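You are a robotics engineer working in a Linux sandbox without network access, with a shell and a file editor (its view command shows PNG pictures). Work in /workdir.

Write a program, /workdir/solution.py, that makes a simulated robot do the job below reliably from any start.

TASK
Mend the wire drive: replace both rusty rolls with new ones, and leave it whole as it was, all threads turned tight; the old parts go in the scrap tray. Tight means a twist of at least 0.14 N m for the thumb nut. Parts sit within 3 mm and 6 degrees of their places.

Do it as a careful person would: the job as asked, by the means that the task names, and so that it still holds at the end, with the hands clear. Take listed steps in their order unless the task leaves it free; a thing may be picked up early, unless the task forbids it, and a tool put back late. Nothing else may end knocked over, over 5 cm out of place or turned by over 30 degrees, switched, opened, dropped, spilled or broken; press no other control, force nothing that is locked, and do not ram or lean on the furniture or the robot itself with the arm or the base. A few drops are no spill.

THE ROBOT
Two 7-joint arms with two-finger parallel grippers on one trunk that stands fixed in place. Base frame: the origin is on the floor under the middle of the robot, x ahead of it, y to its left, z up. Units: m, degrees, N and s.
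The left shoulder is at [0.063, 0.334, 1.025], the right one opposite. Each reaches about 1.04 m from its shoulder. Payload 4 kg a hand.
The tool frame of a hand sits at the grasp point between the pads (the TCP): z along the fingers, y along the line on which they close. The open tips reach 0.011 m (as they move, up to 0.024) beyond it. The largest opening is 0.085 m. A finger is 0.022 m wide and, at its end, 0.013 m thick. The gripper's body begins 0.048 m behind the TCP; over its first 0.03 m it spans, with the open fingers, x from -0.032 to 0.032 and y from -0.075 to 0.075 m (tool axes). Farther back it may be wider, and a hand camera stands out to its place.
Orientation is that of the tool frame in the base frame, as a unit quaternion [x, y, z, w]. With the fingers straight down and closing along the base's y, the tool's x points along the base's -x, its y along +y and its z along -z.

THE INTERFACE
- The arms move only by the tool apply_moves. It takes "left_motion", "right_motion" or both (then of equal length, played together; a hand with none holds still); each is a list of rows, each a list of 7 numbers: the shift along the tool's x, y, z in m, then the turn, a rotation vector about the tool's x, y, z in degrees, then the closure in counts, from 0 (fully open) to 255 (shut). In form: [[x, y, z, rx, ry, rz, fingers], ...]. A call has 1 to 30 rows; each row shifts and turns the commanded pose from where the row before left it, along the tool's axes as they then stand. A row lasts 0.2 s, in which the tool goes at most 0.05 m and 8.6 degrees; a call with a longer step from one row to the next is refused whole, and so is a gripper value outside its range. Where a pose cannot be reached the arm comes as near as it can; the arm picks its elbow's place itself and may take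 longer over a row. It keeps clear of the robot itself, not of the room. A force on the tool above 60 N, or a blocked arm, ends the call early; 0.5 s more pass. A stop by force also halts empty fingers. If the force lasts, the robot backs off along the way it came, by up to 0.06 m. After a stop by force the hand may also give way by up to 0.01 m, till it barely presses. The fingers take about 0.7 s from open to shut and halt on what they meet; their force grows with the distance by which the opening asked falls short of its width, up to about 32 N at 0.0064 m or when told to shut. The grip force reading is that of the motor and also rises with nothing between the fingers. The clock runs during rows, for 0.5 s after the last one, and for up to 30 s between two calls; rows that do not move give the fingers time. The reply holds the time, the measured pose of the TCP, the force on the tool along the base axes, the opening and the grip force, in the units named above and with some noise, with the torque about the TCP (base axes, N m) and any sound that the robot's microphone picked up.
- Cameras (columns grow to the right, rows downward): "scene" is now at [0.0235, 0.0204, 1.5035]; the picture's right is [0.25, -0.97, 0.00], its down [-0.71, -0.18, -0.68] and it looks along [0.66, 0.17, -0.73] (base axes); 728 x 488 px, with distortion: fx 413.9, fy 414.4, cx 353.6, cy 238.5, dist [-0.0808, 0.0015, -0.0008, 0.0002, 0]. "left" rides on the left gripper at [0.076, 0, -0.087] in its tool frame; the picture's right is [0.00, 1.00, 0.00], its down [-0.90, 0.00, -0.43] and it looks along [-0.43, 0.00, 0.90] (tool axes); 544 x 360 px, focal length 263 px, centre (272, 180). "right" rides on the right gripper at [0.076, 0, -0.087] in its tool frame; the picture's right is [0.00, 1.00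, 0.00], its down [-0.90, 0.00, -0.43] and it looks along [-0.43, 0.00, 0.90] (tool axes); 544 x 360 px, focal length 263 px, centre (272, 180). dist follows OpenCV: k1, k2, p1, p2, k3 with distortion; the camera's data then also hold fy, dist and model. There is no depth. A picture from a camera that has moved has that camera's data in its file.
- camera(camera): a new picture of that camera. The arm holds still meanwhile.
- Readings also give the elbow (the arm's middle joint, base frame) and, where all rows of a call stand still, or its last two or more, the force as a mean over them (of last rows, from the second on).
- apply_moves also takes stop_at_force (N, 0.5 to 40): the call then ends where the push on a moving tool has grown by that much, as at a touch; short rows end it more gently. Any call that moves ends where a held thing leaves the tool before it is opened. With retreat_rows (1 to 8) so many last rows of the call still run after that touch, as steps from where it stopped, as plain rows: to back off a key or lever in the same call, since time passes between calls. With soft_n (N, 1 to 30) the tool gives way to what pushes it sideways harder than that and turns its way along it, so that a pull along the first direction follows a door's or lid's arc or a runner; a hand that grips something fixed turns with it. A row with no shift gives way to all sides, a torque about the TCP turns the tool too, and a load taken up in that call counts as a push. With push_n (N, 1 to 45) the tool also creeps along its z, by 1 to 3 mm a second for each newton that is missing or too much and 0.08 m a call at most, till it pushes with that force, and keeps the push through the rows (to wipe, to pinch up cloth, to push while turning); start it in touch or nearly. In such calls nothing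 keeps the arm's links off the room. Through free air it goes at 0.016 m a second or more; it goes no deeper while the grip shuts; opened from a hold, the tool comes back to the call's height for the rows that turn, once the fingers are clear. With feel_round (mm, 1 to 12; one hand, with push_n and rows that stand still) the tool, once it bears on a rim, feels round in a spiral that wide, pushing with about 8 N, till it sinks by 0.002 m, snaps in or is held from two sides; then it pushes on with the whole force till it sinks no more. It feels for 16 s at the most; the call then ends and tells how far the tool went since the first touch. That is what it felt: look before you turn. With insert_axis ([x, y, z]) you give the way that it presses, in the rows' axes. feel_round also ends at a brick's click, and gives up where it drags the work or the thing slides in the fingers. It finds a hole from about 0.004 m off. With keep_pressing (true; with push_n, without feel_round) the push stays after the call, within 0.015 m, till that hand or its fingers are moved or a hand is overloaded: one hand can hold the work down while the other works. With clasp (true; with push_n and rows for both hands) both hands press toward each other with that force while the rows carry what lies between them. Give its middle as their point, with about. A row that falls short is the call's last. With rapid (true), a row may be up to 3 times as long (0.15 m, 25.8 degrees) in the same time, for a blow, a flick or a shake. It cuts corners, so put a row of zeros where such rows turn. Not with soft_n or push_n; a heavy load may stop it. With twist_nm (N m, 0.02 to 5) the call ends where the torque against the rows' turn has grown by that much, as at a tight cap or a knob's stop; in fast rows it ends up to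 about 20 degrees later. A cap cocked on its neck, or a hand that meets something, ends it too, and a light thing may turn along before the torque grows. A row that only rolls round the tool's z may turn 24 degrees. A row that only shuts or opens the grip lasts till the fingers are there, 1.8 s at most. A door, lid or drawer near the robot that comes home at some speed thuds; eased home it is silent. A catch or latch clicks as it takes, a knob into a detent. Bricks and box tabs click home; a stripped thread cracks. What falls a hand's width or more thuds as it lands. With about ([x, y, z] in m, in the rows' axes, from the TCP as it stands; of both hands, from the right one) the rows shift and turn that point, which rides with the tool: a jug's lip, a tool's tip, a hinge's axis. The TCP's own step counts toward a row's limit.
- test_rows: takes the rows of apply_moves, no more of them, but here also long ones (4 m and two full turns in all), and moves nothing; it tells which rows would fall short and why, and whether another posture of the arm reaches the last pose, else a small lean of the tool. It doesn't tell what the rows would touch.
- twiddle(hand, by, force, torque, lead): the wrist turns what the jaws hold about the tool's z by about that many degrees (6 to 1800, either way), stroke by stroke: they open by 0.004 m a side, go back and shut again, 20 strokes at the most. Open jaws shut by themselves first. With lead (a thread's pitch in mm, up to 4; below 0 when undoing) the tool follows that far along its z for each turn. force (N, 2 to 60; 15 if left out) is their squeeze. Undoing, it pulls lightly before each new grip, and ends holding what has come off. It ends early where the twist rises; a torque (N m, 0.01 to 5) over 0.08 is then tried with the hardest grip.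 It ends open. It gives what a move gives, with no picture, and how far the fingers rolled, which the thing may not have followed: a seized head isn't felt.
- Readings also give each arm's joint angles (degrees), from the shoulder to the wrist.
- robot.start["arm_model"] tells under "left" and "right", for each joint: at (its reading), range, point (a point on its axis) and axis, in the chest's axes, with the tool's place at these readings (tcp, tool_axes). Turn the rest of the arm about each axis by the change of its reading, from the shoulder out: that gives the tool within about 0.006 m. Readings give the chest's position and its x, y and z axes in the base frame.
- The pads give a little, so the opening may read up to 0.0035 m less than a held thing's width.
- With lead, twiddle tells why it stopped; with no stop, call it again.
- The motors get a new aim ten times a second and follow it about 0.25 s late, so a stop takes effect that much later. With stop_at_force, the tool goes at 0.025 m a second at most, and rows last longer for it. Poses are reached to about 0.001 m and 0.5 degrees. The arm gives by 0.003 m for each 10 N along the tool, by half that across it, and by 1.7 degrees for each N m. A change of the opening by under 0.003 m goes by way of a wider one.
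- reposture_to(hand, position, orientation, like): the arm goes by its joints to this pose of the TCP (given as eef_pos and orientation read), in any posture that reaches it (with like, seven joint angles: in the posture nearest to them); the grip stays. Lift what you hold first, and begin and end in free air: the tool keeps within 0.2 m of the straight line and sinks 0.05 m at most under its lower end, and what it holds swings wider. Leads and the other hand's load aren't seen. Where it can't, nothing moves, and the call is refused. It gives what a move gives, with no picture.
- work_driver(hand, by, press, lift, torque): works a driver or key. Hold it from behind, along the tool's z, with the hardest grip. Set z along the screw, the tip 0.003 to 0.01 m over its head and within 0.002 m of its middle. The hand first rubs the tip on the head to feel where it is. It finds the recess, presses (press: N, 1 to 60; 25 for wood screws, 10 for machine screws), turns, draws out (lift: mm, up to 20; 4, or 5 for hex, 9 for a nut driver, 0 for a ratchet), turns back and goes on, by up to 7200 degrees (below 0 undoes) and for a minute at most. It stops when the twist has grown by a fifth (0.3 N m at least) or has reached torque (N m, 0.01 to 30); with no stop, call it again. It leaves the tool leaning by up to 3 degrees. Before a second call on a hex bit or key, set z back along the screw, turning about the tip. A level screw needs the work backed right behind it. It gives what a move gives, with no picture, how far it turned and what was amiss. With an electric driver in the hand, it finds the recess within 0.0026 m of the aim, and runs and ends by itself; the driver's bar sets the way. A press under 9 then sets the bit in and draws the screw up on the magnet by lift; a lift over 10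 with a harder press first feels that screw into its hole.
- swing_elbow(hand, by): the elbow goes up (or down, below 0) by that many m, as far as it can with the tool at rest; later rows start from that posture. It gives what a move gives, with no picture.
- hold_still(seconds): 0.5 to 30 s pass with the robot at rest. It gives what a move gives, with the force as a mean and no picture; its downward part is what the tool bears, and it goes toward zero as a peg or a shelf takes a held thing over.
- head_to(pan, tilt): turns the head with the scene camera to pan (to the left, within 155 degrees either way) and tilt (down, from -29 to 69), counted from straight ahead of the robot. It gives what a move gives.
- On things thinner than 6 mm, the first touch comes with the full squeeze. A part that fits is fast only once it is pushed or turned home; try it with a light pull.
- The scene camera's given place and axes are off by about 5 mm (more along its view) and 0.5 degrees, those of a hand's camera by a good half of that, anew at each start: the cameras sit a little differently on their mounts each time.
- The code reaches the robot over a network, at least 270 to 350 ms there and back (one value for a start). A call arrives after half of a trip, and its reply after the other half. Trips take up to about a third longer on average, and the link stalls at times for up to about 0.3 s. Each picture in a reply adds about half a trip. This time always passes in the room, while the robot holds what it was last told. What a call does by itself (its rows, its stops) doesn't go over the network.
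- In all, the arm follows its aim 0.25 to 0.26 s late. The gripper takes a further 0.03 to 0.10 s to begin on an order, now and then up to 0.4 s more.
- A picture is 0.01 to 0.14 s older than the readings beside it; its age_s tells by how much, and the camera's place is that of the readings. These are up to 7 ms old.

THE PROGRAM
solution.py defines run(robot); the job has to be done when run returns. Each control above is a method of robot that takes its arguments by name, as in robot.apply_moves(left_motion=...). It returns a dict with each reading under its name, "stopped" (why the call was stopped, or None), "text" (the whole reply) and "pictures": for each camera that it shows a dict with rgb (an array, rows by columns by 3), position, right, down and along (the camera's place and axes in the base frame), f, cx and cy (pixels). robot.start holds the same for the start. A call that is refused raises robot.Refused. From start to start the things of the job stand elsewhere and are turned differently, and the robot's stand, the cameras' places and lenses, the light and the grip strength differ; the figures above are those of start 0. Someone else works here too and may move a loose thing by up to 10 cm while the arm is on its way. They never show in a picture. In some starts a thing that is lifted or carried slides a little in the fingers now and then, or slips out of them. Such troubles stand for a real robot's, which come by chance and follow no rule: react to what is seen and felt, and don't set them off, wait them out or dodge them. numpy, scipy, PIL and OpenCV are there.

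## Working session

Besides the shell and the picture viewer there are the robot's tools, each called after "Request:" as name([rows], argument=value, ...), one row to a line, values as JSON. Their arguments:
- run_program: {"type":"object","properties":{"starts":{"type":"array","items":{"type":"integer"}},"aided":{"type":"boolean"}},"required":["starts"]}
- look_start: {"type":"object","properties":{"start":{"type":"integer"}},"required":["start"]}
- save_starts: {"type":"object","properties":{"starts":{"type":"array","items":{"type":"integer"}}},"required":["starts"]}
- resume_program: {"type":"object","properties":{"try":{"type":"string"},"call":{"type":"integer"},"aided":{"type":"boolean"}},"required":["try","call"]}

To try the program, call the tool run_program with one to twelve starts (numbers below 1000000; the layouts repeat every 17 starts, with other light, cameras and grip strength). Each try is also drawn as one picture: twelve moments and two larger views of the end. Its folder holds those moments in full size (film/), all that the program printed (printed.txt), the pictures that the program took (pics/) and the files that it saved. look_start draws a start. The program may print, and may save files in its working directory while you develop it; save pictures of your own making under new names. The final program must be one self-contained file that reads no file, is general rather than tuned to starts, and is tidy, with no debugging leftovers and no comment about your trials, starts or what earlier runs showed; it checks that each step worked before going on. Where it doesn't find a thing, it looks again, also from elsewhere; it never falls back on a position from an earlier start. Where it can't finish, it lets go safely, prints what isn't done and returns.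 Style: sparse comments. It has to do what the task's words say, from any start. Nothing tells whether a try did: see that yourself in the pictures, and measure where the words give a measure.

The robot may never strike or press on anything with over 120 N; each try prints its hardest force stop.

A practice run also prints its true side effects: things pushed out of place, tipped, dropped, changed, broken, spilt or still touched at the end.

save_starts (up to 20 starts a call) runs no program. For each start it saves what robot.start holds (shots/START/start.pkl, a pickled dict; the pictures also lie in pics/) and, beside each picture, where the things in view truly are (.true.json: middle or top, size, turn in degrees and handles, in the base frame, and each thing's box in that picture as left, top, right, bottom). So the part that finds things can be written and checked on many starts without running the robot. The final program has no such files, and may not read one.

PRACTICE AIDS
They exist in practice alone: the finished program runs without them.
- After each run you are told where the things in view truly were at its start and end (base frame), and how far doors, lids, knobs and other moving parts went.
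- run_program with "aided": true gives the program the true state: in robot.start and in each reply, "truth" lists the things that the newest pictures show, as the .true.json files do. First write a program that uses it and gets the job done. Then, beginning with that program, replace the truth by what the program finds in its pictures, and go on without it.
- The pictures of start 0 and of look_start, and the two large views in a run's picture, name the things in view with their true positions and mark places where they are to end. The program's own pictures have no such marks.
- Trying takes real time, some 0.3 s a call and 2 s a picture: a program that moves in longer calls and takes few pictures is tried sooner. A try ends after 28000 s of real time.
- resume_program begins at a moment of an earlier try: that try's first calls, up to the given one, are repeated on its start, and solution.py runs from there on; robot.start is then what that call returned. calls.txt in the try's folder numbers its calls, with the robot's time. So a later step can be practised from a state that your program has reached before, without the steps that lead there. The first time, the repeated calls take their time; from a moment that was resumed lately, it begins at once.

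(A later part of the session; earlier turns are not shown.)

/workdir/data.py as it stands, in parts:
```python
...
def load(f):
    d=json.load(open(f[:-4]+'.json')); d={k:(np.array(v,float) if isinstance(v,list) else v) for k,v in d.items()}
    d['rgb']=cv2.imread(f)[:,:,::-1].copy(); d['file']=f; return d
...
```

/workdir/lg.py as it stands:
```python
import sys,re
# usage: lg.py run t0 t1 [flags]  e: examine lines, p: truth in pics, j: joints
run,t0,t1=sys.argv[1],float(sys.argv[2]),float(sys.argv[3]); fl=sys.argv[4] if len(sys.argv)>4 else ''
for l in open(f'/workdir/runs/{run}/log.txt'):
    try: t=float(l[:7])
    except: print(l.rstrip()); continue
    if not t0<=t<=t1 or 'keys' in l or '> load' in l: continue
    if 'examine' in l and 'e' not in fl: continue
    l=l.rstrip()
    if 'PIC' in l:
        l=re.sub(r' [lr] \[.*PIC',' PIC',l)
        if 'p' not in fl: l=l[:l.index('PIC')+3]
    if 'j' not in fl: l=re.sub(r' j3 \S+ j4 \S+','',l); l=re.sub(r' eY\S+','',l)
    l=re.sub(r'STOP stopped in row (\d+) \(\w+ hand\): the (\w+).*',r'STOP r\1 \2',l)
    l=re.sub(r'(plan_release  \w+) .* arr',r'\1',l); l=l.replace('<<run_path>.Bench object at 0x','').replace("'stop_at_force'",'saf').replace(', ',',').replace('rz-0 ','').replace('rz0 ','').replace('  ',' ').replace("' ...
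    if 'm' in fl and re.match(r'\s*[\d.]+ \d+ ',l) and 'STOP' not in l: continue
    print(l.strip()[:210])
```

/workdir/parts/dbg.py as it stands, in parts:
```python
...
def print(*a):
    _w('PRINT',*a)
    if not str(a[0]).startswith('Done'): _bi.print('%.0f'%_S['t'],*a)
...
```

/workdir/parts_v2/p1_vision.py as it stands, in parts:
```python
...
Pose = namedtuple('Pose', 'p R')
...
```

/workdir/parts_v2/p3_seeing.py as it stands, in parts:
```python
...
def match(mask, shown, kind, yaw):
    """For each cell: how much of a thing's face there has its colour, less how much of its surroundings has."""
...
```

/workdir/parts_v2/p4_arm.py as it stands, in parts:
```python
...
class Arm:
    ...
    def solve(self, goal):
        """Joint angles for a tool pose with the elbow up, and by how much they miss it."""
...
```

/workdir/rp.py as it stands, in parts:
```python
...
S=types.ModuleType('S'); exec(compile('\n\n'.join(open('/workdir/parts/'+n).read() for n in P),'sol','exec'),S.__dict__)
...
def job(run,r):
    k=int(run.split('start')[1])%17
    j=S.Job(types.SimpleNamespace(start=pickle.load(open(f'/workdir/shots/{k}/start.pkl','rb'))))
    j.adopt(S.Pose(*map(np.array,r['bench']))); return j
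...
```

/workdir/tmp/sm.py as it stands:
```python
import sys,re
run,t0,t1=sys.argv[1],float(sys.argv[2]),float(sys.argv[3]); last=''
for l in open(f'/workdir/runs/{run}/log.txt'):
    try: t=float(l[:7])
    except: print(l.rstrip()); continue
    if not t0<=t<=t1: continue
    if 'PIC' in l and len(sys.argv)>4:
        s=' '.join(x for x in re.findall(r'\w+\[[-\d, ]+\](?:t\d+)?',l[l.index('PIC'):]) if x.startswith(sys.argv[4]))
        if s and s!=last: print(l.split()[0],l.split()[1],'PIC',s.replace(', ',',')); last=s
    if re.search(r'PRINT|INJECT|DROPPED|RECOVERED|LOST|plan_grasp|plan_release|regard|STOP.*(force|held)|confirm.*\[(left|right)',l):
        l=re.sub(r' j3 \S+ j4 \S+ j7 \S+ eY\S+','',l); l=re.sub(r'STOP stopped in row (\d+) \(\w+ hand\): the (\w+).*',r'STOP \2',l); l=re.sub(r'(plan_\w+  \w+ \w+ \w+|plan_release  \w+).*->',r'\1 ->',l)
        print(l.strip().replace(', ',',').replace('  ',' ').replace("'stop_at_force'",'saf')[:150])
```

Request:
run_program(starts=[212,216,218,220,221,222,223,224], aided=true)

```text
start 212: the program ran to its end; ended at 1727 s after 786 calls; force stops 0; side effects: none; picture: runs/020_start212/film.png
truly, at the start (base frame, m): new roll middle [0.673, -0.133, 0.758], turned -174.0 degrees; new roll middle [0.603, 0.06, 0.746], turned 39.0 degrees; keeper bar middle [0.704, 0.12, 0.819], turned -90.0 degrees; thumb nut middle [0.704, 0.156, 0.833], turned -90.0 degrees; thumb nut middle [0.704, 0.084, 0.833], turned -90.0 degrees; rusty roll middle [0.704, 0.156, 0.809], turned -90.0 degrees; rusty roll middle [0.704, 0.084, 0.809], turned -90.0 degrees; scrap top [0.619, 0.268, 0.744], turned -105.0 degrees; roll board middle [0.658, -0.11, 0.75], turned -89.0 degrees; scrap tray middle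 [0.619, 0.268, 0.755], turned -105.0 degrees
truly, at the end (base frame, m): new roll middle [0.673, -0.133, 0.758], turned -174.0 degrees; new roll middle [0.548, 0.066, 0.746], turned -46.0 degrees; keeper bar middle [0.703, 0.388, 0.744], turned 5.0 degrees; thumb nut middle [0.584, 0.147, 0.749], turned 60.0 degrees; thumb nut middle [0.585, -0.028, 0.749], turned 31.0 degrees; rusty roll middle [0.704, 0.156, 0.809], turned -90.0 degrees; rusty roll middle [0.704, 0.084, 0.809], turned -90.0 degrees; scrap top [0.619, 0.268, 0.744], turned -105.0 degrees; scrap tray middle [0.619, 0.268, 0.755], turned -105.0 degrees; roll board middle [0.658, -0.11, 0.75], turned -89.0 degrees
new 419 ok27; new 484 ok23; kee 552 ok23; kee 618 ok25; new 686 ok120; kee 917 ok25; thu 952 LOST(the hand did not get where it should); kee 1305 ok85; kee 1450 ok262
end 1727 s

start 216: the program ran to its end; ended at 1635 s after 753 calls; force stops 0; side effects: none; picture: runs/020_start216/film.png
truly, at the start (base frame, m): new roll middle [0.594, -0.041, 0.752], turned 44.0 degrees; new roll middle [0.572, 0.144, 0.746], turned 107.0 degrees; keeper bar middle [0.704, 0.12, 0.819], turned -90.0 degrees; thumb nut middle [0.704, 0.156, 0.833], turned -90.0 degrees; thumb nut middle [0.704, 0.084, 0.833], turned -90.0 degrees; rusty roll middle [0.704, 0.156, 0.809], turned -90.0 degrees; rusty roll middle [0.704, 0.084, 0.809], turned -90.0 degrees; scrap top [0.747, 0.351, 0.744], turned -69.0 degrees; roll board middle [0.613, -0.111, 0.75], turned -119.0 degrees; scrap tray middle [0.747, 0.351, 0.755], turned -69.0 degrees
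truly, at the end (base frame, m): new roll middle [0.594, -0.041, 0.752], turned 44.0 degrees; new roll middle [0.57, 0.132, 0.746], turned -129.0 degrees; keeper bar middle [0.588, 0.343, 0.744], turned 30.0 degrees; thumb nut middle [0.57, 0.231, 0.749], turned 66.0 degrees; thumb nut middle [0.62, 0.056, 0.749], turned 30.0 degrees; rusty roll middle [0.704, 0.156, 0.809], turned -90.0 degrees; rusty roll middle [0.704, 0.084, 0.809], turned -90.0 degrees; roll board middle [0.613, -0.111, 0.75], turned -119.0 degrees; scrap tray middle [0.747, 0.351, 0.755], turned -69.0 degrees
kee 422 ok57; kee 526 ok82; kee 651 ok30; kee 722 ok108; kee 871 ok28; kee 946 ok30; thu 1016 ok19; new 1075 ok28; kee 1526 ok91
end 1634 s

start 218: the program ran to its end; ended at 1352 s after 617 calls; force stops 0; side effects: none; picture: runs/020_start218/film.png
truly, at the start (base frame, m): new roll middle [0.598, 0.105, 0.746], turned -109.0 degrees; new roll middle [0.562, -0.055, 0.746], turned 102.0 degrees; keeper bar middle [0.704, 0.17, 0.819], turned -90.0 degrees; thumb nut middle [0.704, 0.206, 0.833], turned -90.0 degrees; thumb nut middle [0.704, 0.134, 0.833], turned -90.0 degrees; rusty roll middle [0.704, 0.206, 0.809], turned -90.0 degrees; rusty roll middle [0.704, 0.134, 0.809], turned -90.0 degrees; scrap top [0.665, 0.357, 0.744], turned -70.0 degrees; roll board middle [0.701, -0.045, 0.75], turned -90.0 degrees; scrap tray middle [0.665, 0.357, 0.755], turned -70.0 degrees
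truly, at the end (base frame, m): new roll middle [0.597, 0.105, 0.746], turned -109.0 degrees; new roll middle [0.532, -0.098, 0.746], turned -156.0 degrees; keeper bar middle [0.534, 0.055, 0.744], turned 59.0 degrees; thumb nut middle [0.574, 0.206, 0.749], turned 58.0 degrees; thumb nut middle [0.568, 0.292, 0.749], turned -97.0 degrees; rusty roll middle [0.704, 0.206, 0.809], turned -90.0 degrees; rusty roll middle [0.704, 0.134, 0.809], turned -90.0 degrees; scrap top [0.665, 0.357, 0.744], turned -70.0 degrees; scrap tray middle [0.665, 0.357, 0.755], turned -70.0 degrees; roll board middle [0.701, -0.045, 0.75], turned -90.0 degrees
thu 426 ok84; kee 561 ok27; kee 636 ok30; thu 711 ok72; new 824 ok30; kee 905 ok24; kee 975 ok82; kee 1103 ok25; thu 1168 ok30; kee 1243 ok89
end 1351 s

start 220: the program ran to its end; ended at 1474 s after 734 calls; force stops 0; side effects: none; picture: runs/020_start220/film.png
truly, at the start (base frame, m): new roll middle [0.745, -0.266, 0.75], turned -39.0 degrees; new roll middle [0.567, -0.498, 0.758], turned -57.0 degrees; keeper bar middle [0.654, -0.342, 0.819], turned -135.0 degrees; thumb nut middle [0.679, -0.317, 0.833], turned -135.0 degrees; thumb nut middle [0.628, -0.367, 0.833], turned -135.0 degrees; rusty roll middle [0.679, -0.317, 0.809], turned -135.0 degrees; rusty roll middle [0.628, -0.367, 0.809], turned -135.0 degrees; scrap top [0.779, -0.123, 0.744], turned -165.0 degrees; roll board middle [0.51, -0.455, 0.75], turned -149.0 degrees
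truly, at the end (base frame, m): new roll middle [0.745, -0.266, 0.75], turned -39.0 degrees; new roll middle [0.373, -0.426, 0.746], turned 25.0 degrees; keeper bar middle [0.536, -0.286, 0.744], turned 136.0 degrees; thumb nut middle [0.643, -0.091, 0.749], turned -171.0 degrees; thumb nut middle [0.569, -0.181, 0.749], turned -30.0 degrees; rusty roll middle [0.679, -0.317, 0.809], turned -135.0 degrees; rusty roll middle [0.628, -0.367, 0.809], turned -135.0 degrees; scrap top [0.779, -0.123, 0.744], turned -165.0 degrees; roll board middle [0.508, -0.456, 0.75], turned -150.0 degrees; scrap tray middle [0.779, -0.123, 0.755], turned -165.0 degrees
kee 400 ok74; thu 516 ok22; kee 621 ok63; thu 728 ok22; kee 794 ok59; new 893 ok91; thu 1024 ok60; kee 1130 ok30; kee 1207 ok25; thu 1269 ok188
end 1474 s

start 221: the program ran to its end; ended at 2147 s after 776 calls; force stops 0; side effects: wd nut0 on the floor; picture: runs/020_start221/film.png
truly, at the start (base frame, m): new roll middle [0.636, 0.033, 0.746], turned -52.0 degrees; new roll middle [0.619, 0.189, 0.746], turned -20.0 degrees; keeper bar middle [0.704, 0.17, 0.819], turned -90.0 degrees; thumb nut middle [0.704, 0.206, 0.833], turned -90.0 degrees; thumb nut middle [0.704, 0.134, 0.833], turned -90.0 degrees; rusty roll middle [0.704, 0.206, 0.809], turned -90.0 degrees; rusty roll middle [0.704, 0.134, 0.809], turned -90.0 degrees; scrap top [0.622, 0.343, 0.744], turned -66.0 degrees; scrap tray middle [0.622, 0.343, 0.755], turned -66.0 degrees
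truly, at the end (base frame, m): new roll middle [0.678, 0.136, 0.814], turned -65.0 degrees; new roll middle [0.584, 0.105, 0.746], turned -30.0 degrees; keeper bar middle [0.654, 0.203, 0.744], turned -90.0 degrees; thumb nut middle [0.581, -0.103, 0.749], turned 125.0 degrees; rusty roll middle [0.704, 0.206, 0.809], turned -90.0 degrees; rusty roll middle [0.704, 0.134, 0.809], turned -90.0 degrees; scrap top [0.622, 0.343, 0.744], turned -66.0 degrees; scrap tray middle [0.622, 0.343, 0.755], turned -66.0 degrees; long mitred tube middle [0.651, -0.6, 0.75], turned -180.0 degrees; roll board middle [0.703, -0.05, 0.75], turned -90.0 degrees; short mitred tube middle [0.651, -0.66, 0.75], turned -180.0 degrees; cross tube middle [0.651, -0.72, 0.75], turned 0.0 degrees; locating pin middle [0.821, -0.585, 0.77], turned -90.0 degrees
kee 422 LOST(there was no room to take the keeper bar); thu 774 LOST(a thumb nut is nowhere to be seen); new 1389 ok25; thu 1454 ok675
end 2147 s

start 222: the program ran to its end; ended at 1542 s after 567 calls; force stops 0; side effects: wd nut0 on the floor; picture: runs/020_start222/film.png
truly, at the start (base frame, m): new roll middle [0.719, -0.066, 0.746], turned -51.0 degrees; new roll middle [0.646, 0.157, 0.746], turned 108.0 degrees; keeper bar middle [0.704, 0.22, 0.819], turned -90.0 degrees; thumb nut middle [0.704, 0.256, 0.833], turned -90.0 degrees; thumb nut middle [0.704, 0.184, 0.833], turned -90.0 degrees; rusty roll middle [0.704, 0.256, 0.809], turned -90.0 degrees; rusty roll middle [0.704, 0.184, 0.809], turned -90.0 degrees; scrap top [0.655, 0.433, 0.744], turned -89.0 degrees; scrap tray middle [0.655, 0.433, 0.755], turned -89.0 degrees; roll board middle [0.701, 0.005, 0.75], turned -90.0 degrees
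truly, at the end (base frame, m): new roll middle [0.719, -0.066, 0.746], turned -51.0 degrees; new roll middle [0.646, 0.157, 0.746], turned 108.0 degrees; keeper bar middle [0.654, 0.181, 0.76], turned -86.0 degrees; thumb nut middle [0.392, 0.401, 0.013], turned 108.0 degrees; thumb nut middle [0.571, 0.03, 0.749], turned -89.0 degrees; rusty roll middle [0.704, 0.256, 0.809], turned -90.0 degrees; rusty roll middle [0.704, 0.184, 0.809], turned -90.0 degrees; scrap top [0.655, 0.433, 0.744], turned -89.0 degrees; scrap tray middle [0.655, 0.433, 0.755], turned -89.0 degrees; long mitred tube middle [0.651, -0.55, 0.75], turned -180.0 degrees; roll board middle [0.701, 0.005, 0.75], turned -90.0 degrees; short mitred tube middle [0.651, -0.61, 0.75], turned -180.0 degrees; cross tube middle [0.651, -0.67, 0.75], turned 0.0 degrees; locating pin middle [0.821, -0.535, 0.77], turned -90.0 degrees
thu 428 LOST(a thumb nut is nowhere to be seen); thu 1220 ok94; kee 1358 LOST(there was no room to take the keeper bar)
end 1542 s

start 223: the program ran to its end; ended at 1702 s after 834 calls; force stops 0; side effects: none; picture: runs/020_start223/film.png
truly, at the start (base frame, m): new roll middle [0.538, -0.125, 0.746], turned 42.0 degrees; new roll middle [0.602, 0.095, 0.746], turned -124.0 degrees; keeper bar middle [0.704, 0.12, 0.819], turned -90.0 degrees; thumb nut middle [0.704, 0.156, 0.833], turned -90.0 degrees; thumb nut middle [0.704, 0.084, 0.833], turned -90.0 degrees; rusty roll middle [0.704, 0.156, 0.809], turned -90.0 degrees; rusty roll middle [0.704, 0.084, 0.809], turned -90.0 degrees; scrap top [0.605, 0.293, 0.744], turned -111.0 degrees; scrap tray middle [0.605, 0.293, 0.755], turned -111.0 degrees; roll board middle [0.701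, -0.095, 0.75], turned -90.0 degrees
truly, at the end (base frame, m): 
thu 422 ok134; thu 598 ok24; thu 662 ok21; thu 725 ok20; kee 791 ok169; new 1005 ok56; new 1103 ok56; kee 1205 ok69; kee 1402 ok280
end 1701 s

start 224: the program ran to its end; ended at 1617 s after 772 calls; force stops 0; side effects: none; picture: runs/020_start224/film.png
truly, at the start (base frame, m): new roll middle [0.689, -0.046, 0.758], turned -39.0 degrees; new roll middle [0.634, 0.194, 0.746], turned -13.0 degrees; keeper bar middle [0.704, 0.17, 0.819], turned -90.0 degrees; thumb nut middle [0.704, 0.206, 0.833], turned -90.0 degrees; thumb nut middle [0.704, 0.134, 0.833], turned -90.0 degrees; rusty roll middle [0.704, 0.206, 0.809], turned -90.0 degrees; rusty roll middle [0.704, 0.134, 0.809], turned -90.0 degrees; scrap top [0.714, 0.432, 0.744], turned -52.0 degrees
truly, at the end (base frame, m): 
thu 418 ok30; thu 488 ok126; kee 661 ok66; kee 779 ok70; thu 886 ok82; thu 1012 ok148; thu 1205 ok20; thu 1268 ok20; kee 1333 ok90; kee 1471 ok128
end 1616 s
```

```bash
cd /workdir; python3 lg.py 020_start212 945 1030 j | cut -c1-190 | grep -v "settled" | head -50; grep -c SWING runs/020*/log.txt
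```

```text
945.0 431 l [-56.1,259.3,75.2] ln0.2 j3 46 j4 73 j7 -149 eY114 w20.2 F [-0.1,0.2,-0.2] Tz -0.02 6r rz30 g255
945.0 432 PIC
945.0  > regard keeper bar [ 0.2 -0. 20.8] askew 0.1 s0.89 True true [ 0.6 0.2 21. ] tilt 180
948.0 433 l [-56.3,260.7,36.6] ln0.1 j3 44 j4 75 j7 -148 eY114 w20.2 F [-0.2,-0.8,0.0] Tz 0.0 2r g255 {saf: 4}
949.6 434 l [-56.1,260.1,25.7] ln0.4 j3 44 j4 74 j7 -147 eY116 w20.2 F [-0.2,0.5,-0.1] Tz 0.01 1r g255 {saf: 3} STOP r1 force
951.3 435 l [-56.0,260.1,25.7] ln0.4 j3 44 j4 74 j7 -147 eY116 w28.9 F [0.4,0.1,-0.8] Tz -0.01 1r g168
952.5 436 l [-56.3,260.3,75.4] ln0.3 j3 46 j4 73 j7 -149 eY116 w28.9 F [-1.1,-0.1,0.1] Tz 0.03 2r g168
952.5 437 PIC
954.4 438 l [-56.3,260.4,86.0] ln0.4 j3 46 j4 72 j7 -149 eY115 w28.9 F [0.0,0.4,-0.7] Tz 0.01 1r g168
957.6 439 l [-167.3,34.4,109.3] ln11.9 j3 47 j4 105 j7 -160 eY5 w84.6 F [-0.8,0.2,-0.2] Tz -0.02 12r g1
957.6 440 PIC
962.5 441 l [-141.2,35.6,123.4] ln13.2 j3 46 j4 90 j7 -106 eY-23 w84.6 F [0.7,0.3,-0.6] Tz -0.02 13r rz80 g1
962.5 442 PIC
962.5  > confirm thumb nut <[-120.0,28.4,16.9] tilt6> v440 False -> [left [v440 v442]]
962.5  > plan_grasp left thumb nut [v440 v442] -> <[-120.1,27.3,28.0] tilt180>
967.9 443 l [-121.8,27.6,86.5] ln1.0 j3 99 j4 83 j7 -175 eY-125 w37.6 F [-0.8,0.6,0.0] Tz -0.02 16r rz-109 g144
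969.1 444 l [-121.9,27.5,86.7] ln0.8 j3 98 j4 83 j7 -175 eY-126 w37.6 F [-0.1,0.1,-0.4] Tz 0.02 SWING
970.3 445 l [-121.8,27.6,86.7] ln0.8 j3 103 j4 83 j7 -175 eY-126 w37.6 F [0.3,-0.5,0.1] Tz -0.01 3r rz-6 g144
971.4 446 l [-121.8,27.5,86.7] ln0.8 j3 103 j4 83 j7 -175 eY-126 w37.6 F [1.2,0.3,-0.4] Tz 0.0 SWING
972.7 447 l [-122.7,26.4,85.8] ln0.7 j3 104 j4 83 j7 -175 eY-126 w37.6 F [0.7,-0.2,-1.5] Tz -0.02 3r rz-5 g144
972.7 PRINT Trying again: the hand did not get where it should.
975.7 448 l [-123.1,27.7,135.1] ln0.7 j3 118 j4 80 j7 -176 eY-110 w37.6 F [-0.3,-0.2,-0.4] Tz -0.01 2r g144 {saf: 8}
977.0 449 l [-123.1,27.5,135.3] ln0.7 j3 118 j4 80 j7 -176 eY-111 w37.6 F [-0.7,-0.3,-1.3] Tz -0.02 SWING
979.5 450 l [-166.5,34.3,108.2] ln11.9 j3 107 j4 105 j7 -138 eY-154 w84.3 F [0.1,0.9,0.6] Tz 0.0 6r rz25 g1
979.5 451 PIC
984.8 452 l [-166.0,34.2,108.4] ln11.9 j3 32 j4 104 j7 -172 eY50 w84.3 F [-0.3,0.6,0.2] Tz -0.03 SWING
988.3 453 l [-140.8,35.5,122.3] ln13.3 j3 47 j4 90 j7 -105 eY-28 w84.3 F [-0.3,-0.3,0.0] Tz 0.0 13r rz80 g1
988.3 454 PIC
988.3  > confirm thumb nut <[-119.6,28.0,15.9] tilt2> v451 False -> [left [v451 v454]]
988.3  > plan_grasp left thumb nut [v451 v454] -> <[-119.9,27.2,28.0] tilt180>
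994.0 455 l [-122.1,25.7,87.0] ln0.6 j3 104 j4 83 j7 -176 eY-125 w36.8 F [0.2,0.8,0.4] Tz 0.03 16r rz-109 g144
995.1 456 l [-122.0,26.1,86.6] ln0.6 j3 104 j4 83 j7 -175 eY-124 w36.8 F [0.6,0.1,-0.1] Tz 0.01 SWING
996.3 457 l [-122.1,26.0,86.7] ln0.6 j3 104 j4 83 j7 -175 eY-124 w36.8 F [0.4,0.8,0.1] Tz -0.01 3r rz-6 g144
997.4 458 l [-122.1,26.0,86.7] ln0.6 j3 104 j4 83 j7 -175 eY-124 w36.8 F [-0.4,-0.2,-0.3] Tz 0.0 SWING
998.6 459 l [-122.0,26.0,86.7] ln0.6 j3 104 j4 83 j7 -175 eY-124 w36.8 F [-0.1,-0.3,-0.3] Tz -0.03 3r rz-6 g144
998.6 PRINT Trying again: the hand did not get where it should.
1001.6 460 l [-123.0,26.0,134.3] ln0.7 j3 109 j4 80 j7 -175 eY-118 w36.8 F [0.5,-0.6,-0.2] Tz 0.03 2r g144 {saf: 8}
1002.9 461 l [-123.1,26.0,134.1] ln0.6 j3 109 j4 80 j7 -175 eY-118 w36.8 F [-0.2,0.2,-0.7] Tz 0.0 SWING
1005.4 462 l [-164.8,33.9,109.7] ln12.0 j3 103 j4 105 j7 -139 eY-156 w84.9 F [0.3,0.7,0.2] Tz -0.02 6r rz24 g1
1005.4 463 PIC
1010.4 464 l [-164.3,34.1,109.9] ln12.1 j3 34 j4 104 j7 -172 eY46 w84.9 F [0.5,-1.0,-0.1] Tz 0.02 SWING
1013.8 465 l [-141.2,35.8,123.6] ln12.9 j3 45 j4 91 j7 -106 eY-20 w84.9 F [0.1,0.9,-0.1] Tz 0.02 13r rz81 g1
1013.8 466 PIC
1013.8  > confirm thumb nut <[-119.5,28.0,16.4] tilt1> v463 False -> [left [v463 v466]]
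1013.8  > plan_grasp left thumb nut [v463 v466] -> <[-120.0,27.4,28.0] tilt180>
1019.4 467 l [-121.9,27.5,86.1] ln0.9 j3 101 j4 82 j7 -176 eY-125 w37.8 F [0.9,0.0,0.1] Tz -0.01 16r rz-109 g144
1020.6 468 l [-121.9,27.5,86.3] ln0.9 j3 101 j4 82 j7 -176 eY-124 w37.8 F [0.4,0.5,-1.0] Tz -0.03 SWING
1021.8 469 l [-122.1,27.3,85.8] ln0.9 j3 108 j4 82 j7 -175 eY-125 w37.8 F [0.3,-0.6,-1.2] Tz 0.03 3r rz-6 g144
1023.1 470 l [-122.4,27.2,85.7] ln0.9 j3 105 j4 82 j7 -175 eY-122 w37.8 F [0.2,-0.1,-0.2] Tz 0.02 SWING
1024.6 471 l [-122.4,27.4,85.6] ln0.9 j3 105 j4 82 j7 -175 eY-122 w37.8 F [0.5,0.3,0.7] Tz 0.06 3r rz-6 g144
runs/020_start212/log.txt:104
runs/020_start216/log.txt:60
runs/020_start218/log.txt:1
runs/020_start220/log.txt:3
runs/020_start221/log.txt:0
runs/020_start222/log.txt:2
runs/020_start223/log.txt:0
runs/020_start224/log.txt:1
```

```bash
cd /workdir; python3 tmp/sm.py 020_start221 415 760 kee | head -50; echo; python3 tmp/sm.py 020_start222 1350 1545 kee | head -40
```

```text
415.1 162 PIC kee[-157,69,34]
415.1  > regard keeper bar [ 1.1 -0. 20.5] askew 0.6 s0.81 True true [ 1.4 -0.3 21.1] tilt 0
418.2 INJECT keeper bar [-39.7,16.8,128.7]
422.1 DROPPED keeper bar
427.1 169 PIC kee[-54,28,9]t90
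459.1  > confirm keeper bar <[-53.5,28.7,11.3] tilt86> v173 False -> [left [v175 v177]]
468.2 180 l [-63.4,28.2,42.6] ln24.3 w0.0 F [0.7,-0.6,0.4] Tz 0.0 1r rz0 g255 {saf: 3} STOP force
474.0 PRINT Trying again: there was no room to take the keeper bar.
480.7 186 PIC kee[-48,30,3]t180
488.2  > confirm keeper bar <[-48.4,31.1,4.9] tilt8> v186 False -> [left [v186 v188]]
488.2 PRINT Trying again: there was no room to take the keeper bar.
504.1  > confirm keeper bar <[-48.1,31.1,6.6] tilt6> v191 False -> [left [v191 v193]]
504.1 PRINT Trying again: there was no room to take the keeper bar.
585.8  > confirm keeper bar <[-49.7,52.5,15.7] tilt63> v210 False -> [left [v212 v214]]
585.8 PRINT Trying again: there was no room to take the keeper bar.
600.2  > confirm keeper bar <[-48.2,31.4,9.4] tilt7> v217 False -> [left [v217 v219]]
600.2 PRINT Trying again: there was no room to take the keeper bar.
614.2  > confirm keeper bar <[-51.5,31.3,5.6] tilt34> v222 False -> [left [v222 v224]]
614.2 PRINT Trying again: there was no room to take the keeper bar.
653.1  > confirm keeper bar <[-43.4,52.8,53.7] tilt21> v231 False -> [left [v233 v235]]
664.5 240 l [-63.9,31.0,30.5] ln23.9 w0.0 F [-1.3,-0.2,0.7] Tz 0.02 1r rz0 g255 {saf: 3} STOP force
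670.2 PRINT Trying again: there was no room to take the keeper bar.
676.8 246 PIC kee[-50,32,3]t180
683.7  > confirm keeper bar <[-49.7,32.4,5.0] tilt7> v246 False -> [left [v246 v248]]
683.7 PRINT Trying again: there was no room to take the keeper bar.
696.6  > confirm keeper bar <[-50.0,32.5,6.1] tilt2> v251 False -> [left [v251 v253]]
696.6 PRINT Trying again: there was no room to take the keeper bar.
710.8  > confirm keeper bar <[-49.8,32.6,4.6] tilt2> v256 False -> [left [v256 v258]]
710.8 PRINT Trying again: there was no room to take the keeper bar.
724.7  > confirm keeper bar <[-49.9,32.4,6.0] tilt2> v261 False -> [left [v261 v263]]
724.7 PRINT Trying again: there was no room to take the keeper bar.
738.0  > confirm keeper bar <[-50.0,32.7,4.7] tilt0> v266 False -> [left [v266 v268]]
738.0 PRINT Trying again: there was no room to take the keeper bar.
741.1 LOST there was no room to take the keeper bar
749.1  > confirm thumb nut <[-119.5,-65.1,17.2] tilt1> v271 False -> [left [v271 v273]]
749.1  > plan_grasp left thumb nut -> <[-119.6,-64.3,28.0] tilt180>

1352.3 499 PIC kee[-144,-36,32]
1352.3  > regard keeper bar [ 0.7 0. 21. ] askew 0.1 s0.86 True true [ 1.5 0.4 21.5] tilt 0
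1355.1 INJECT keeper bar [-41.1,-11.7,130.7]
1357.8 DROPPED keeper bar
1362.2 505 PIC kee[-49,-39,20]t83
1375.7  > confirm keeper bar <[-49.1,-39.0,20.6] tilt83> v505 False -> [left [v505 v509]]
1375.7 PRINT Trying again: there was no room to take the keeper bar.
1389.9  > confirm keeper bar <[-49.2,-39.0,20.0] tilt83> v512 False -> [left [v512 v514]]
1389.9 PRINT Trying again: there was no room to take the keeper bar.
1403.9  > confirm keeper bar <[-49.0,-39.1,20.2] tilt83> v517 False -> [left [v517 v519]]
1403.9 PRINT Trying again: there was no room to take the keeper bar.
1417.5  > confirm keeper bar <[-49.3,-39.0,19.7] tilt83> v522 False -> [left [v522 v524]]
1417.5 PRINT Trying again: there was no room to take the keeper bar.
1431.9  > confirm keeper bar <[-49.0,-38.8,20.2] tilt83> v527 False -> [left [v527 v529]]
1431.9 PRINT Trying again: there was no room to take the keeper bar.
1445.5  > confirm keeper bar <[-49.2,-38.9,20.3] tilt83> v532 False -> [left [v532 v534]]
1445.5 PRINT Trying again: there was no room to take the keeper bar.
1459.1  > confirm keeper bar <[-49.1,-38.9,20.0] tilt83> v537 False -> [left [v537 v539]]
1459.1 PRINT Trying again: there was no room to take the keeper bar.
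1474.4  > confirm keeper bar <[-49.0,-38.9,19.8] tilt83> v542 False -> [left [v542 v544]]
1474.4 PRINT Trying again: there was no room to take the keeper bar.
1490.0  > confirm keeper bar <[-48.9,-38.8,20.3] tilt83> v547 False -> [left [v547 v549]]
1490.0 PRINT Trying again: there was no room to take the keeper bar.
1504.2  > confirm keeper bar <[-49.1,-38.9,20.5] tilt83> v552 False -> [left [v552 v554]]
1504.2 PRINT Trying again: there was no room to take the keeper bar.
1519.7  > confirm keeper bar <[-49.0,-38.9,20.4] tilt83> v557 False -> [left [v557 v559]]
1519.7 PRINT Trying again: there was no room to take the keeper bar.
1534.8  > confirm keeper bar <[-49.0,-38.8,20.0] tilt83> v562 False -> [left [v562 v564]]
1534.8 PRINT Trying again: there was no room to take the keeper bar.
1539.1 LOST there was no room to take the keeper bar
1539.1 PRINT Done: drill.
```

```bash
cd /workdir; cat rp.py | head -50; sed -n 425,447p runs/020_start212/calls.txt | cut -c1-200; python3 lg.py 020_start212 880 946 j | grep -v "settled\|PIC\|regard\|confirm" | cut -c1-150
```

```text
"""offline replay helpers: S = solution namespace; job(run) and view(run,n)"""
import json,glob,pickle,types,re,numpy as np,cv2
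from scipy.spatial.transform import Rotation
P=['p1_vision.py','p2_things.py','p3_seeing.py','p4_arm.py','p5_work.py','p6_job.py']
S=types.ModuleType('S'); exec(compile('\n\n'.join(open('/workdir/parts/'+n).read() for n in P),'sol','exec'),S.__dict__)
np.set_printoptions(suppress=True,precision=3,linewidth=200)
def recs(run):
    R=json.load(open(f'/workdir/runs/{run}/views.json'))
    F=[f for f in sorted(glob.glob(f'/workdir/runs/{run}/pics/*.png'),key=lambda f:int(f.split('/')[-1].split('_')[0])) if '/000_' not in f and 'scene' not in f]
    for r,f in zip(R,F): r['file']=f
    return {r['n']:r for r in R if 'file' in r}
def view(r,cam=None):
    d=json.load(open(r['file'][:-4]+'.json')); d['rgb']=cv2.imread(r['file'])[...,::-1]
    cam=cam or S.Camera(r['side']); cam.mount=np.array(r['mount'])
    return S.View(d,cam,S.Pose(np.array(r['p']),Rotation.from_quat(r['q']).as_matrix()),r['w'])
def job(run,r):
    k=int(run.split('start')[1])%17
    j=S.Job(types.SimpleNamespace(start=pickle.load(open(f'/workdir/shots/{k}/start.pkl','rb'))))
    j.adopt(S.Pose(*map(np.array,r['bench']))); return j
def draw(v,items,scale=2):
    im=cv2.resize(np.clip(v.rgb,0,255).astype(np.uint8)[...,::-1].copy(),None,fx=scale,fy=scale,interpolation=cv2.INTER_CUBIC)
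    for shape,pose in items:
        sp=S.outline(shape,pose,v)[0]
        for p in v.project(S.place(pose,sp)): cv2.circle(im,tuple(int(x) for x in (p+0.5)*scale),1,(0,255,255),-1)
    return im
425 934.2 s camera
426 936.6 s apply_moves
427 938.3 s apply_moves
428 939.7 s apply_moves
429 941.7 s apply_moves
430 942.0 s camera
431 945.0 s apply_moves
432 945.3 s camera
433 948.0 s apply_moves
434 949.6 s apply_moves
435 951.3 s apply_moves
436 952.5 s apply_moves
437 952.8 s camera
438 954.4 s apply_moves
439 957.6 s apply_moves
440 958.0 s camera
441 962.5 s apply_moves
442 962.9 s camera
443 967.9 s apply_moves
444 969.1 s swing_elbow
445 970.3 s apply_moves
446 971.4 s swing_elbow
447 972.7 s apply_moves
880.5 391 l [-44.3,286.0,74.0] ln0.7 j3 93 j4 71 j7 -175 eY53 w30.6 F [-0.7,0.0,0.5] Tz -0.02 13r rz-82 g162
882.4 393 l [-44.8,284.6,65.8] ln0.6 j3 102 j4 71 j7 -175 eY59 w30.6 F [0.1,-0.1,0.2] Tz -0.01 1r rz-3 g162 {saf: 5}
883.5 394 l [-44.1,283.4,63.7] ln0.6 j3 102 j4 71 j7 -175 eY55 w30.6 F [-0.9,0.3,-0.1] Tz -0.01 1r rz-2 g162 {saf: 6}
884.6 395 l [-45.6,285.6,56.1] ln0.6 j3 101 j4 72 j7 -175 eY55 w30.6 F [0.9,0.3,1.0] Tz 0.0 1r rz-2 g162 {saf: 6}
885.7 396 l [-45.0,284.5,55.4] ln0.6 j3 101 j4 72 j7 -175 eY55 w30.6 F [-0.2,0.6,0.1] Tz 0.01 1r rz-1 g162 {saf: 6}
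886.7 397 l [-45.1,284.7,55.2] ln0.6 j3 101 j4 72 j7 -175 eY53 w30.6 F [-0.4,-0.7,-0.1] Tz 0.05 1r rz-1 g162 {saf: 6}
887.8 398 l [-44.7,283.7,54.2] ln0.7 j3 100 j4 72 j7 -175 eY54 w30.6 F [0.2,0.4,0.0] Tz 0.0 1r rz-1 g162 {saf: 6}
889.7 399 l [-45.4,284.0,24.9] ln0.6 j3 98 j4 73 j7 -175 eY50 w30.6 F [0.6,0.2,-0.7] Tz 0.0 1r g162 {saf: 4}
891.2 400 l [-45.2,284.2,25.9] ln0.7 j3 98 j4 73 j7 -175 eY49 w19.9 F [0.8,-0.5,0.4] Tz 0.01 1r g255
893.3 401 l [-45.0,284.2,55.0] ln0.7 j3 99 j4 72 j7 -175 eY52 w19.9 F [-0.8,0.9,0.3] Tz -0.01 1r g255 {saf: 7}
895.1 403 l [-45.0,282.9,55.2] ln0.6 j3 98 j4 72 j7 -176 eY54 w19.9 F [0.8,0.4,-0.5] Tz -0.01 SWING
896.4 404 l [-46.3,281.1,86.9] ln0.6 j3 97 j4 71 j7 -175 eY52 w19.9 F [-0.6,0.4,-0.1] Tz -0.05 11r rz-35 g177
896.4 INJECT keeper bar [-46.3,281.1,86.9]
897.4 405 l [-46.4,281.1,86.4] ln0.6 j3 97 j4 71 j7 -175 eY52 w19.9 F [0.2,-0.5,0.1] Tz -0.04 1r g255
898.5 406 l [-46.4,281.1,86.5] ln0.6 j3 97 j4 71 j7 -175 eY52 w19.9 F [1.2,0.7,-0.2] Tz -0.02 SWING
899.8 407 l [-46.0,280.3,87.7] ln0.6 j3 100 j4 71 j7 -175 eY51 w19.9 F [-0.2,0.2,-0.8] Tz 0.04 14r rz-47 g255
900.9 408 l [-46.5,280.1,87.6] ln0.6 j3 99 j4 71 j7 -175 eY49 w19.9 F [0.8,0.5,-0.2] Tz -0.03 SWING
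902.2 409 l [-46.3,280.2,87.6] ln0.7 j3 99 j4 71 j7 -175 eY49 w19.9 F [0.1,-0.5,-0.9] Tz -0.02 14r rz-47 g255
902.2  > plan_release left -> <[-140.8,304.4,25.4] tilt179>
904.0 410 l [-46.3,280.2,87.6] ln0.7 j3 99 j4 71 j7 -175 eY49 w19.9 F [0.8,-0.4,-0.2] Tz 0.03 SWING
906.0 411 l [-140.8,305.8,76.4] ln0.8 j3 101 j4 93 j7 -144 eY19 w19.9 F [0.5,-0.4,-0.1] Tz 0.01 6r rz13 g255
909.0 413 l [-141.2,303.8,37.8] ln1.2 j3 98 j4 95 j7 -144 eY17 w19.9 F [0.6,1.0,-0.7] Tz 0.0 2r g255 {saf: 4}
910.6 414 l [-140.9,304.1,25.7] ln1.2 j3 97 j4 96 j7 -144 eY13 w19.9 F [-1.0,0.1,0.1] Tz 0.02 1r g255 {saf: 3} STOP r1 force
911.9 415 l [-140.9,304.1,25.7] ln1.2 j3 97 j4 96 j7 -144 eY13 w28.9 F [-1.0,-0.3,0.5] Tz 0.0 1r g169
913.1 416 l [-140.9,304.4,76.0] ln1.2 j3 100 j4 94 j7 -144 eY17 w28.9 F [0.9,0.0,-0.3] Tz 0.03 2r g169
916.6 418 l [-140.9,304.7,125.3] ln1.2 j3 101 j4 91 j7 -146 eY21 w28.9 F [0.4,0.2,-0.2] Tz -0.01 2r g169 {saf: 8}
916.6 DROPPED keeper bar
919.8 419 l [-140.7,304.7,125.5] ln1.2 j3 43 j4 91 j7 -173 eY146 w28.9 F [-0.4,0.0,-0.4] Tz 0.02 SWING
922.0 420 l [-179.7,284.2,103.0] ln12.1 j3 47 j4 113 j7 -168 eY118 w84.5 F [-0.8,0.3,-0.4] Tz 0.0 4r rz-10 g1
929.7 422 l [-181.5,297.3,105.9] ln18.0 j3 43 j4 114 j7 -112 eY106 w84.5 F [-0.3,-0.1,0.4] Tz -0.02 12r rz79 g1
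929.7  > plan_grasp left keeper bar [v421 v423] -> <[-138.0,305.6,25.2] tilt180>
933.8 424 l [-138.0,305.9,75.5] ln0.3 j3 53 j4 92 j7 -164 eY112 w31.5 F [-0.1,-0.5,0.5] Tz 0.06 11r rz-68 g162
936.6 426 l [-138.3,306.2,47.2] ln0.1 j3 51 j4 93 j7 -161 eY114 w31.5 F [0.1,0.1,-0.1] Tz -0.03 1r g162 {saf: 5}
938.3 427 l [-138.7,305.9,25.4] ln0.2 j3 50 j4 93 j7 -160 eY113 w31.5 F [0.3,-0.7,0.5] Tz 0.01 1r g162 {saf: 4}
939.7 428 l [-138.7,305.8,25.8] ln0.2 j3 50 j4 93 j7 -160 eY113 w20.2 F [-0.3,0.3,1.1] Tz 0.0 1r g255
941.7 429 l [-138.3,306.3,55.5] ln0.2 j3 51 j4 92 j7 -162 eY112 w20.2 F [0.1,-1.1,-0.7] Tz -0.01 1r g255 {saf: 7}
941.7 RECOVERED
941.7  > plan_release left -> <[-56.1,260.0,25.2] tilt180>
945.0 431 l [-56.1,259.3,75.2] ln0.2 j3 46 j4 73 j7 -149 eY114 w20.2 F [-0.1,0.2,-0.2] Tz -0.02 6r rz30 g255
```

```bash
cd /workdir; cat > tmp/c1.py <<'E'
from rp import *
import sys
run=sys.argv[1]
R={r['n']:r for r in json.load(open(f'/workdir/runs/{run}/views.json'))}
J={}
for l in open(f'/workdir/runs/{run}/log.txt'):
    m=re.match(r'\s*([\d.]+) (\d+) ([lr]) .* j3 (\S+) j4 (\S+) j7 (\S+) eY(\S+)',l)
    if m: J[int(m[2])]=m.groups()
j=job(run,list(R.values())[-1])
for n,r in R.items():
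    if not int(sys.argv[2])<=n<=int(sys.argv[3]): continue
    arm=[a for a in j.arms if a.side==r['side']][0]
    q,miss=arm.solve(S.Pose(np.array(r['p']),Rotation.from_quat(r['q']).as_matrix()))
    print(n,J[n][0],'j3',J[n][3],'j4',J[n][4],'j7',J[n][5],'model',q.round(),round(miss,4))
print(arm.limits, arm.home)
E
PYTHONPATH=. python3 tmp/c1.py 020_start212 330 460
```

```text
Traceback (most recent call last):
  File "/workdir/tmp/c1.py", line 1, in <module>
    from rp import *
  File "/workdir/rp.py", line 2, in <module>
    import json,glob,pickle,types,re,numpy as np,cv2
ModuleNotFoundError: No module named 'cv2'
```

```bash
cd /workdir; cat > tmp/c2.py <<'E'
from rp import *
import sys
for d in sorted(sum([glob.glob('/workdir/runs/'+a) for a in sys.argv[1:]],[])):
    run=d.split('/')[-1]
    R={r['n']:r for r in json.load(open(f'/workdir/runs/{run}/views.json'))}
    J={}
    for l in open(f'/workdir/runs/{run}/log.txt'):
        m=re.match(r'\s*([\d.]+) (\d+) ([lr]) .* j3 (\S+) j4 (\S+) j7 (\S+) eY(\S+)',l)
        if m: J[int(m[2])]=m.groups()
    j=job(run,list(R.values())[-1]); b=[]; flip=None
    for n,r in R.items():
        arm=[a for a in j.arms if a.side==r['side']][0]
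        q,miss=arm.solve(S.Pose(np.array(r['p']),Rotation.from_quat(r['q']).as_matrix()))
        off=(float(J[n][5])*arm.sense-q[6]+180)%360-180
        if abs(off)>100: flip=(J[n][0],b[-3:]); break
        b.append(round(q[5]*np.cos(np.radians(q[4]))))
    print(run,'least bend',sorted(b)[:6],'FLIP' if flip else '',flip or '')
E
python3 tmp/c2.py '014*' '019*' '017*' '020*'
```

```text
014_start117 least bend [30, 31, 34, 37, 37, 46]  
014_start120 least bend [21, 25, 27, 30, 30, 35]  
014_start123 least bend [32, 33, 40, 42, 44, 44]  
014_start126 least bend [30, 32, 32, 36, 42, 46]  
014_start129 least bend [6, 15, 15, 17, 21, 22]  
014_start132 least bend [12, 16, 17, 17, 17, 18]  
014_start135 least bend [22, 28, 31, 32, 32, 34]  
014_start138 least bend [32, 34, 35, 39, 41, 42]  
014_start14 least bend [27, 31, 33, 33, 38, 40]  
014_start141 least bend [25, 27, 28, 28, 28, 29]  
014_start6 least bend [27, 32, 32, 35, 41, 41]  
014_start7 least bend [28, 31, 31, 32, 34, 38]  
017_start212 least bend [-20, -17, -6, -1, 21, 27] FLIP ('769.7', [52, 50, -1])
017_start215 least bend [-9, -4, 3, 8, 9, 13]  
017_start216 least bend [-21, -20, -14, 18, 24, 25] FLIP ('824.5', [46, 32, -14])
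017_start217 least bend [10, 11, 12, 13, 14, 14]  
017_start218 least bend [-15, -14, -8, 4, 4, 5]  
017_start219 least bend [-19, -18, -18, -16, -16, 1]  
017_start220 least bend [30, 43, 43, 44, 46, 47] FLIP ('412.2', [46, 52, 50])
017_start221 least bend [12, 17, 19, 23, 24, 24]  
019_start300 least bend [30, 31, 31, 33, 34, 34]  
019_start301 least bend [25, 29, 31, 31, 31, 33]  
019_start302 least bend [-20, 12, 13, 15, 17, 19]  
019_start303 least bend [25, 26, 27, 27, 30, 30]  
019_start304 least bend [30, 35, 35, 40, 45, 46]  
019_start305 least bend [23, 24, 31, 31, 33, 38]  
019_start306 least bend [26, 34, 35, 38, 40, 41]  
019_start307 least bend [21, 24, 24, 25, 28, 29]  
019_start308 least bend [29, 31, 31, 35, 38, 39]  
019_start309 least bend [30, 33, 35, 36, 37, 42]  
019_start310 least bend [28, 31, 35, 43, 43, 44]  
019_start311 least bend [25, 28, 29, 29, 30, 33]  
020_start212 least bend [-12, 30, 31, 40, 43, 48] FLIP ('487.1', [43, 53, 50])
020_start216 least bend [-13, 4, 4, 8, 25, 26] FLIP ('1087.5', [47, 44, -13])
020_start218 least bend [1, 9, 12, 26, 27, 29]  
020_start220 least bend [-28, 1, 17, 18, 20, 24] FLIP ('1308.3', [41, 29, 43])
020_start221 least bend [11, 13, 17, 17, 17, 20] FLIP ('1801.5', [34, 54, 23])
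020_start222 least bend [-25, -20, -14, 8, 8, 13]  
020_start223 least bend [6, 6, 29, 30, 31, 35] FLIP ('520.5', [46, 40, 37])
020_start224 least bend [-21, -19, -16, 3, 6, 12] FLIP ('942.3', [28, 25, -16])
```

```bash
cd /workdir; f(){ python3 lg.py $1 $2 $3 j | grep -v "settled\|PIC\|regard\|confirm" | cut -c1-140; echo; }; f 017_start220 390 413; f 020_start212 468 488; f 020_start223 505 521; f 020_start220 1290 1309; python3 tmp/c1.py 020_start212 180 195;  python3 tmp/c1.py 017_start220 150 166
```

```text
390.9 153 r [48.1,-170.9,58.9] ln0.4 j3 -39 j4 85 j7 5 eY-384 w51.0 F [0.5,0.0,0.8] Tz 0.03 1r g102 {saf: 6}
392.0 154 r [49.8,-170.6,58.6] ln0.2 j3 -39 j4 85 j7 5 eY-390 w51.0 F [-0.3,-0.7,-0.4] Tz 0.0 1r g102 {saf: 6}
393.0 155 r [48.2,-172.0,57.4] ln0.3 j3 -39 j4 86 j7 5 eY-388 w51.0 F [0.4,0.4,-1.0] Tz -0.03 1r g102 {saf: 6}
394.0 156 r [48.5,-171.9,59.1] ln0.5 j3 -39 j4 85 j7 5 eY-388 w51.0 F [-0.3,-0.7,-0.2] Tz 0.01 1r g102 {saf: 6}
395.8 157 r [47.4,-171.3,36.3] ln0.5 j3 -39 j4 86 j7 4 eY-385 w51.0 F [0.0,0.0,-0.2] Tz -0.01 1r g102 {saf: 4}
397.7 158 r [47.6,-171.7,36.6] ln0.5 j3 -39 j4 86 j7 4 eY-386 w38.8 F [-0.7,-0.8,-0.4] Tz -0.01 1r g255
399.8 159 r [48.2,-172.0,67.4] ln0.5 j3 -40 j4 85 j7 5 eY-390 w38.8 F [0.6,-0.1,-1.2] Tz 0.0 1r g255 {saf: 7}
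401.6 161 r [47.3,-171.8,94.8] ln0.5 j3 -41 j4 84 j7 6 eY-394 w44.7 F [0.2,-0.6,-1.1] Tz -0.02 2r g120
401.6 INJECT new roll [47.3,-171.8,94.8]
403.0 162 r [47.2,-171.8,94.5] ln0.5 j3 -41 j4 84 j7 6 eY-394 w0.0 F [0.0,0.5,-0.2] Tz -0.02 1r g255
404.2 163 r [47.3,-171.8,94.5] ln0.5 j3 -41 j4 84 j7 6 eY-394 w9.9 F [0.2,-1.4,0.0] Tz -0.01 1r g228
406.6 164 r [49.2,-172.8,135.4] ln0.5 j3 -43 j4 81 j7 9 eY-394 w9.9 F [-0.2,0.0,0.7] Tz 0.0 2r g228 {saf: 8}
406.6 DROPPED new roll
412.2 165 r [-11.1,-198.9,97.5] ln41.1 j3 -44 j4 135 j7 -72 eY-511 w84.5 F [0.2,0.1,-0.1] Tz 0.01 20r rz131 g1

468.6 186 l [-161.0,-64.1,74.2] ln0.2 j3 29 j4 82 j7 20 eY-12 w51.0 F [0.9,-0.4,0.5] Tz 0.03 11r rz-69 g102
471.2 188 l [-161.9,-64.2,45.1] ln0.2 j3 28 j4 83 j7 20 eY-16 w51.0 F [0.8,-0.3,-0.6] Tz 0.0 1r g102 {saf: 5}
473.0 189 l [-162.5,-64.1,23.4] ln0.2 j3 28 j4 84 j7 22 eY-25 w51.0 F [0.0,-0.5,-0.2] Tz -0.01 1r g102 {saf: 4}
474.4 190 l [-162.5,-64.2,23.8] ln0.2 j3 28 j4 84 j7 22 eY-25 w39.9 F [0.2,0.2,0.4] Tz 0.05 1r g255
476.4 191 l [-163.1,-63.5,54.1] ln0.3 j3 29 j4 83 j7 21 eY-13 w39.9 F [0.0,0.6,-2.0] Tz -0.02 1r g255 {saf: 7}
479.1 193 l [-80.8,-50.1,108.0] ln0.0 j3 23 j4 62 j7 47 eY19 w45.8 F [0.1,0.1,-0.8] Tz -0.01 6r rz30 g117
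479.1 INJECT new roll [-80.8,-50.1,108.0]
480.4 194 l [-81.0,-50.3,108.3] ln0.2 j3 23 j4 62 j7 47 eY19 w0.1 F [-0.2,-0.6,-0.1] Tz 0.01 1r g255
481.7 195 l [-81.0,-50.3,108.3] ln0.2 j3 23 j4 62 j7 47 eY19 w10.2 F [0.1,-0.5,0.1] Tz 0.02 1r g228
483.6 196 l [-80.8,-49.6,135.1] ln0.2 j3 23 j4 60 j7 46 eY26 w10.2 F [-0.6,-0.3,0.2] Tz -0.01 1r g228 {saf: 8}
483.6 DROPPED new roll
487.1 197 l [-139.5,-23.2,98.6] ln43.6 j3 40 j4 124 j7 85 eY-42 w84.7 F [-0.3,-0.7,-0.2] Tz 0.03 13r rz76 g1

505.8 202 l [-127.2,65.5,81.6] ln29.9 j3 21 j4 92 j7 -51 eY156 w37.2 F [-0.8,0.4,0.1] Tz -0.01 25r rz-171 g144
508.5 204 l [-127.0,64.8,50.6] ln29.9 j3 20 j4 92 j7 -48 eY155 w37.2 F [0.4,-0.2,-0.6] Tz 0.02 1r g144 {saf: 5}
509.6 205 l [-127.1,65.8,52.1] ln29.8 j3 20 j4 92 j7 -48 eY153 w37.2 F [0.0,0.0,0.3] Tz 0.0 1r g144 {saf: 6}
511.3 206 l [-126.5,65.6,30.7] ln29.9 j3 20 j4 92 j7 -46 eY156 w37.2 F [0.2,1.3,0.0] Tz 0.03 1r g144 {saf: 4}
512.8 207 l [-126.7,65.1,30.2] ln30.2 j3 19 j4 92 j7 -46 eY156 w25.7 F [0.3,0.3,0.4] Tz 0.02 1r g255
514.8 208 l [-125.9,65.8,60.9] ln30.2 j3 20 j4 92 j7 -49 eY159 w25.7 F [-0.5,-0.1,-0.6] Tz 0.03 1r g255 {saf: 7}
514.8  > plan_release left -> <[-169.0,46.0,27.9] tilt150>
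520.5 210 l [-169.8,45.2,78.8] ln30.1 j3 20 j4 123 j7 18 eY55 w25.3 F [0.5,-0.3,-0.3] Tz 0.04 16r rz98 g255

1294.7 646 r [-101.2,-128.5,113.4] ln10.0 j3 -43 j4 114 j7 -36 eY-375 w84.5 F [-0.1,0.1,0.0] Tz -0.03 18r rz20 g1
1301.5 648 r [-85.5,-114.0,127.5] ln12.2 j3 -40 j4 103 j7 -64 eY-392 w84.5 F [-0.3,-0.3,-0.2] Tz 0.02 10r rz60 g1
1301.5  > plan_grasp right thumb nut [v647 v649] -> <[-75.0,-109.7,25.1] tilt135>
1308.3 650 r [-76.3,-110.9,74.6] ln45.2 j3 -51 j4 139 j7 -119 eY-488 w37.3 F [0.2,-0.4,-0.7] Tz 0.0 16r rz102 g144

180 455.9 j3 40 j4 82 j7 -19 model [ 30.  46.   0.  81.  -0.  52. -45.] 0.0001
183 459.6 j3 31 j4 105 j7 19 model [ 30.  33.   0. 104.  -0.  31.  -9.] 0.0
185 464.2 j3 22 j4 93 j7 63 model [38. 38.  0. 92. 20. 46. 48.] 0.0
187 468.6 j3 29 j4 82 j7 20 model [30. 47.  0. 81.  0. 53.  0.] 0.0001
192 476.4 j3 29 j4 83 j7 21 model [30. 48.  0. 82.  0. 50.  0.] 0.0002
[[-175.  175.]
 [-126.  126.]
 [-175.  175.]
 [   2.  145.]
 [-175.  175.]
 [-117.  117.]
 [-175.  175.]] [  32.04   29.12   57.22   81.75  -24.38   82.2  -154.93]
150 386.1 j3 -41 j4 84 j7 6 model [-18.  43.  -0.  85.  -0.  52. -34.] 0.0001
160 399.8 j3 -40 j4 85 j7 5 model [-18.  45.  -0.  86.   0.  50. -33.] 0.0002
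166 412.2 j3 -44 j4 135 j7 -72 model [ -33.   33.   -0.  136. -134.   33.  -48.] 0.0
[[-175.  175.]
 [-126.  126.]
 [-175.  175.]
 [   2.  145.]
 [-175.  175.]
 [-117.  117.]
 [-175.  175.]] [ 25.79  14.15  61.65  83.77 -12.42  89.33 144.74]
```

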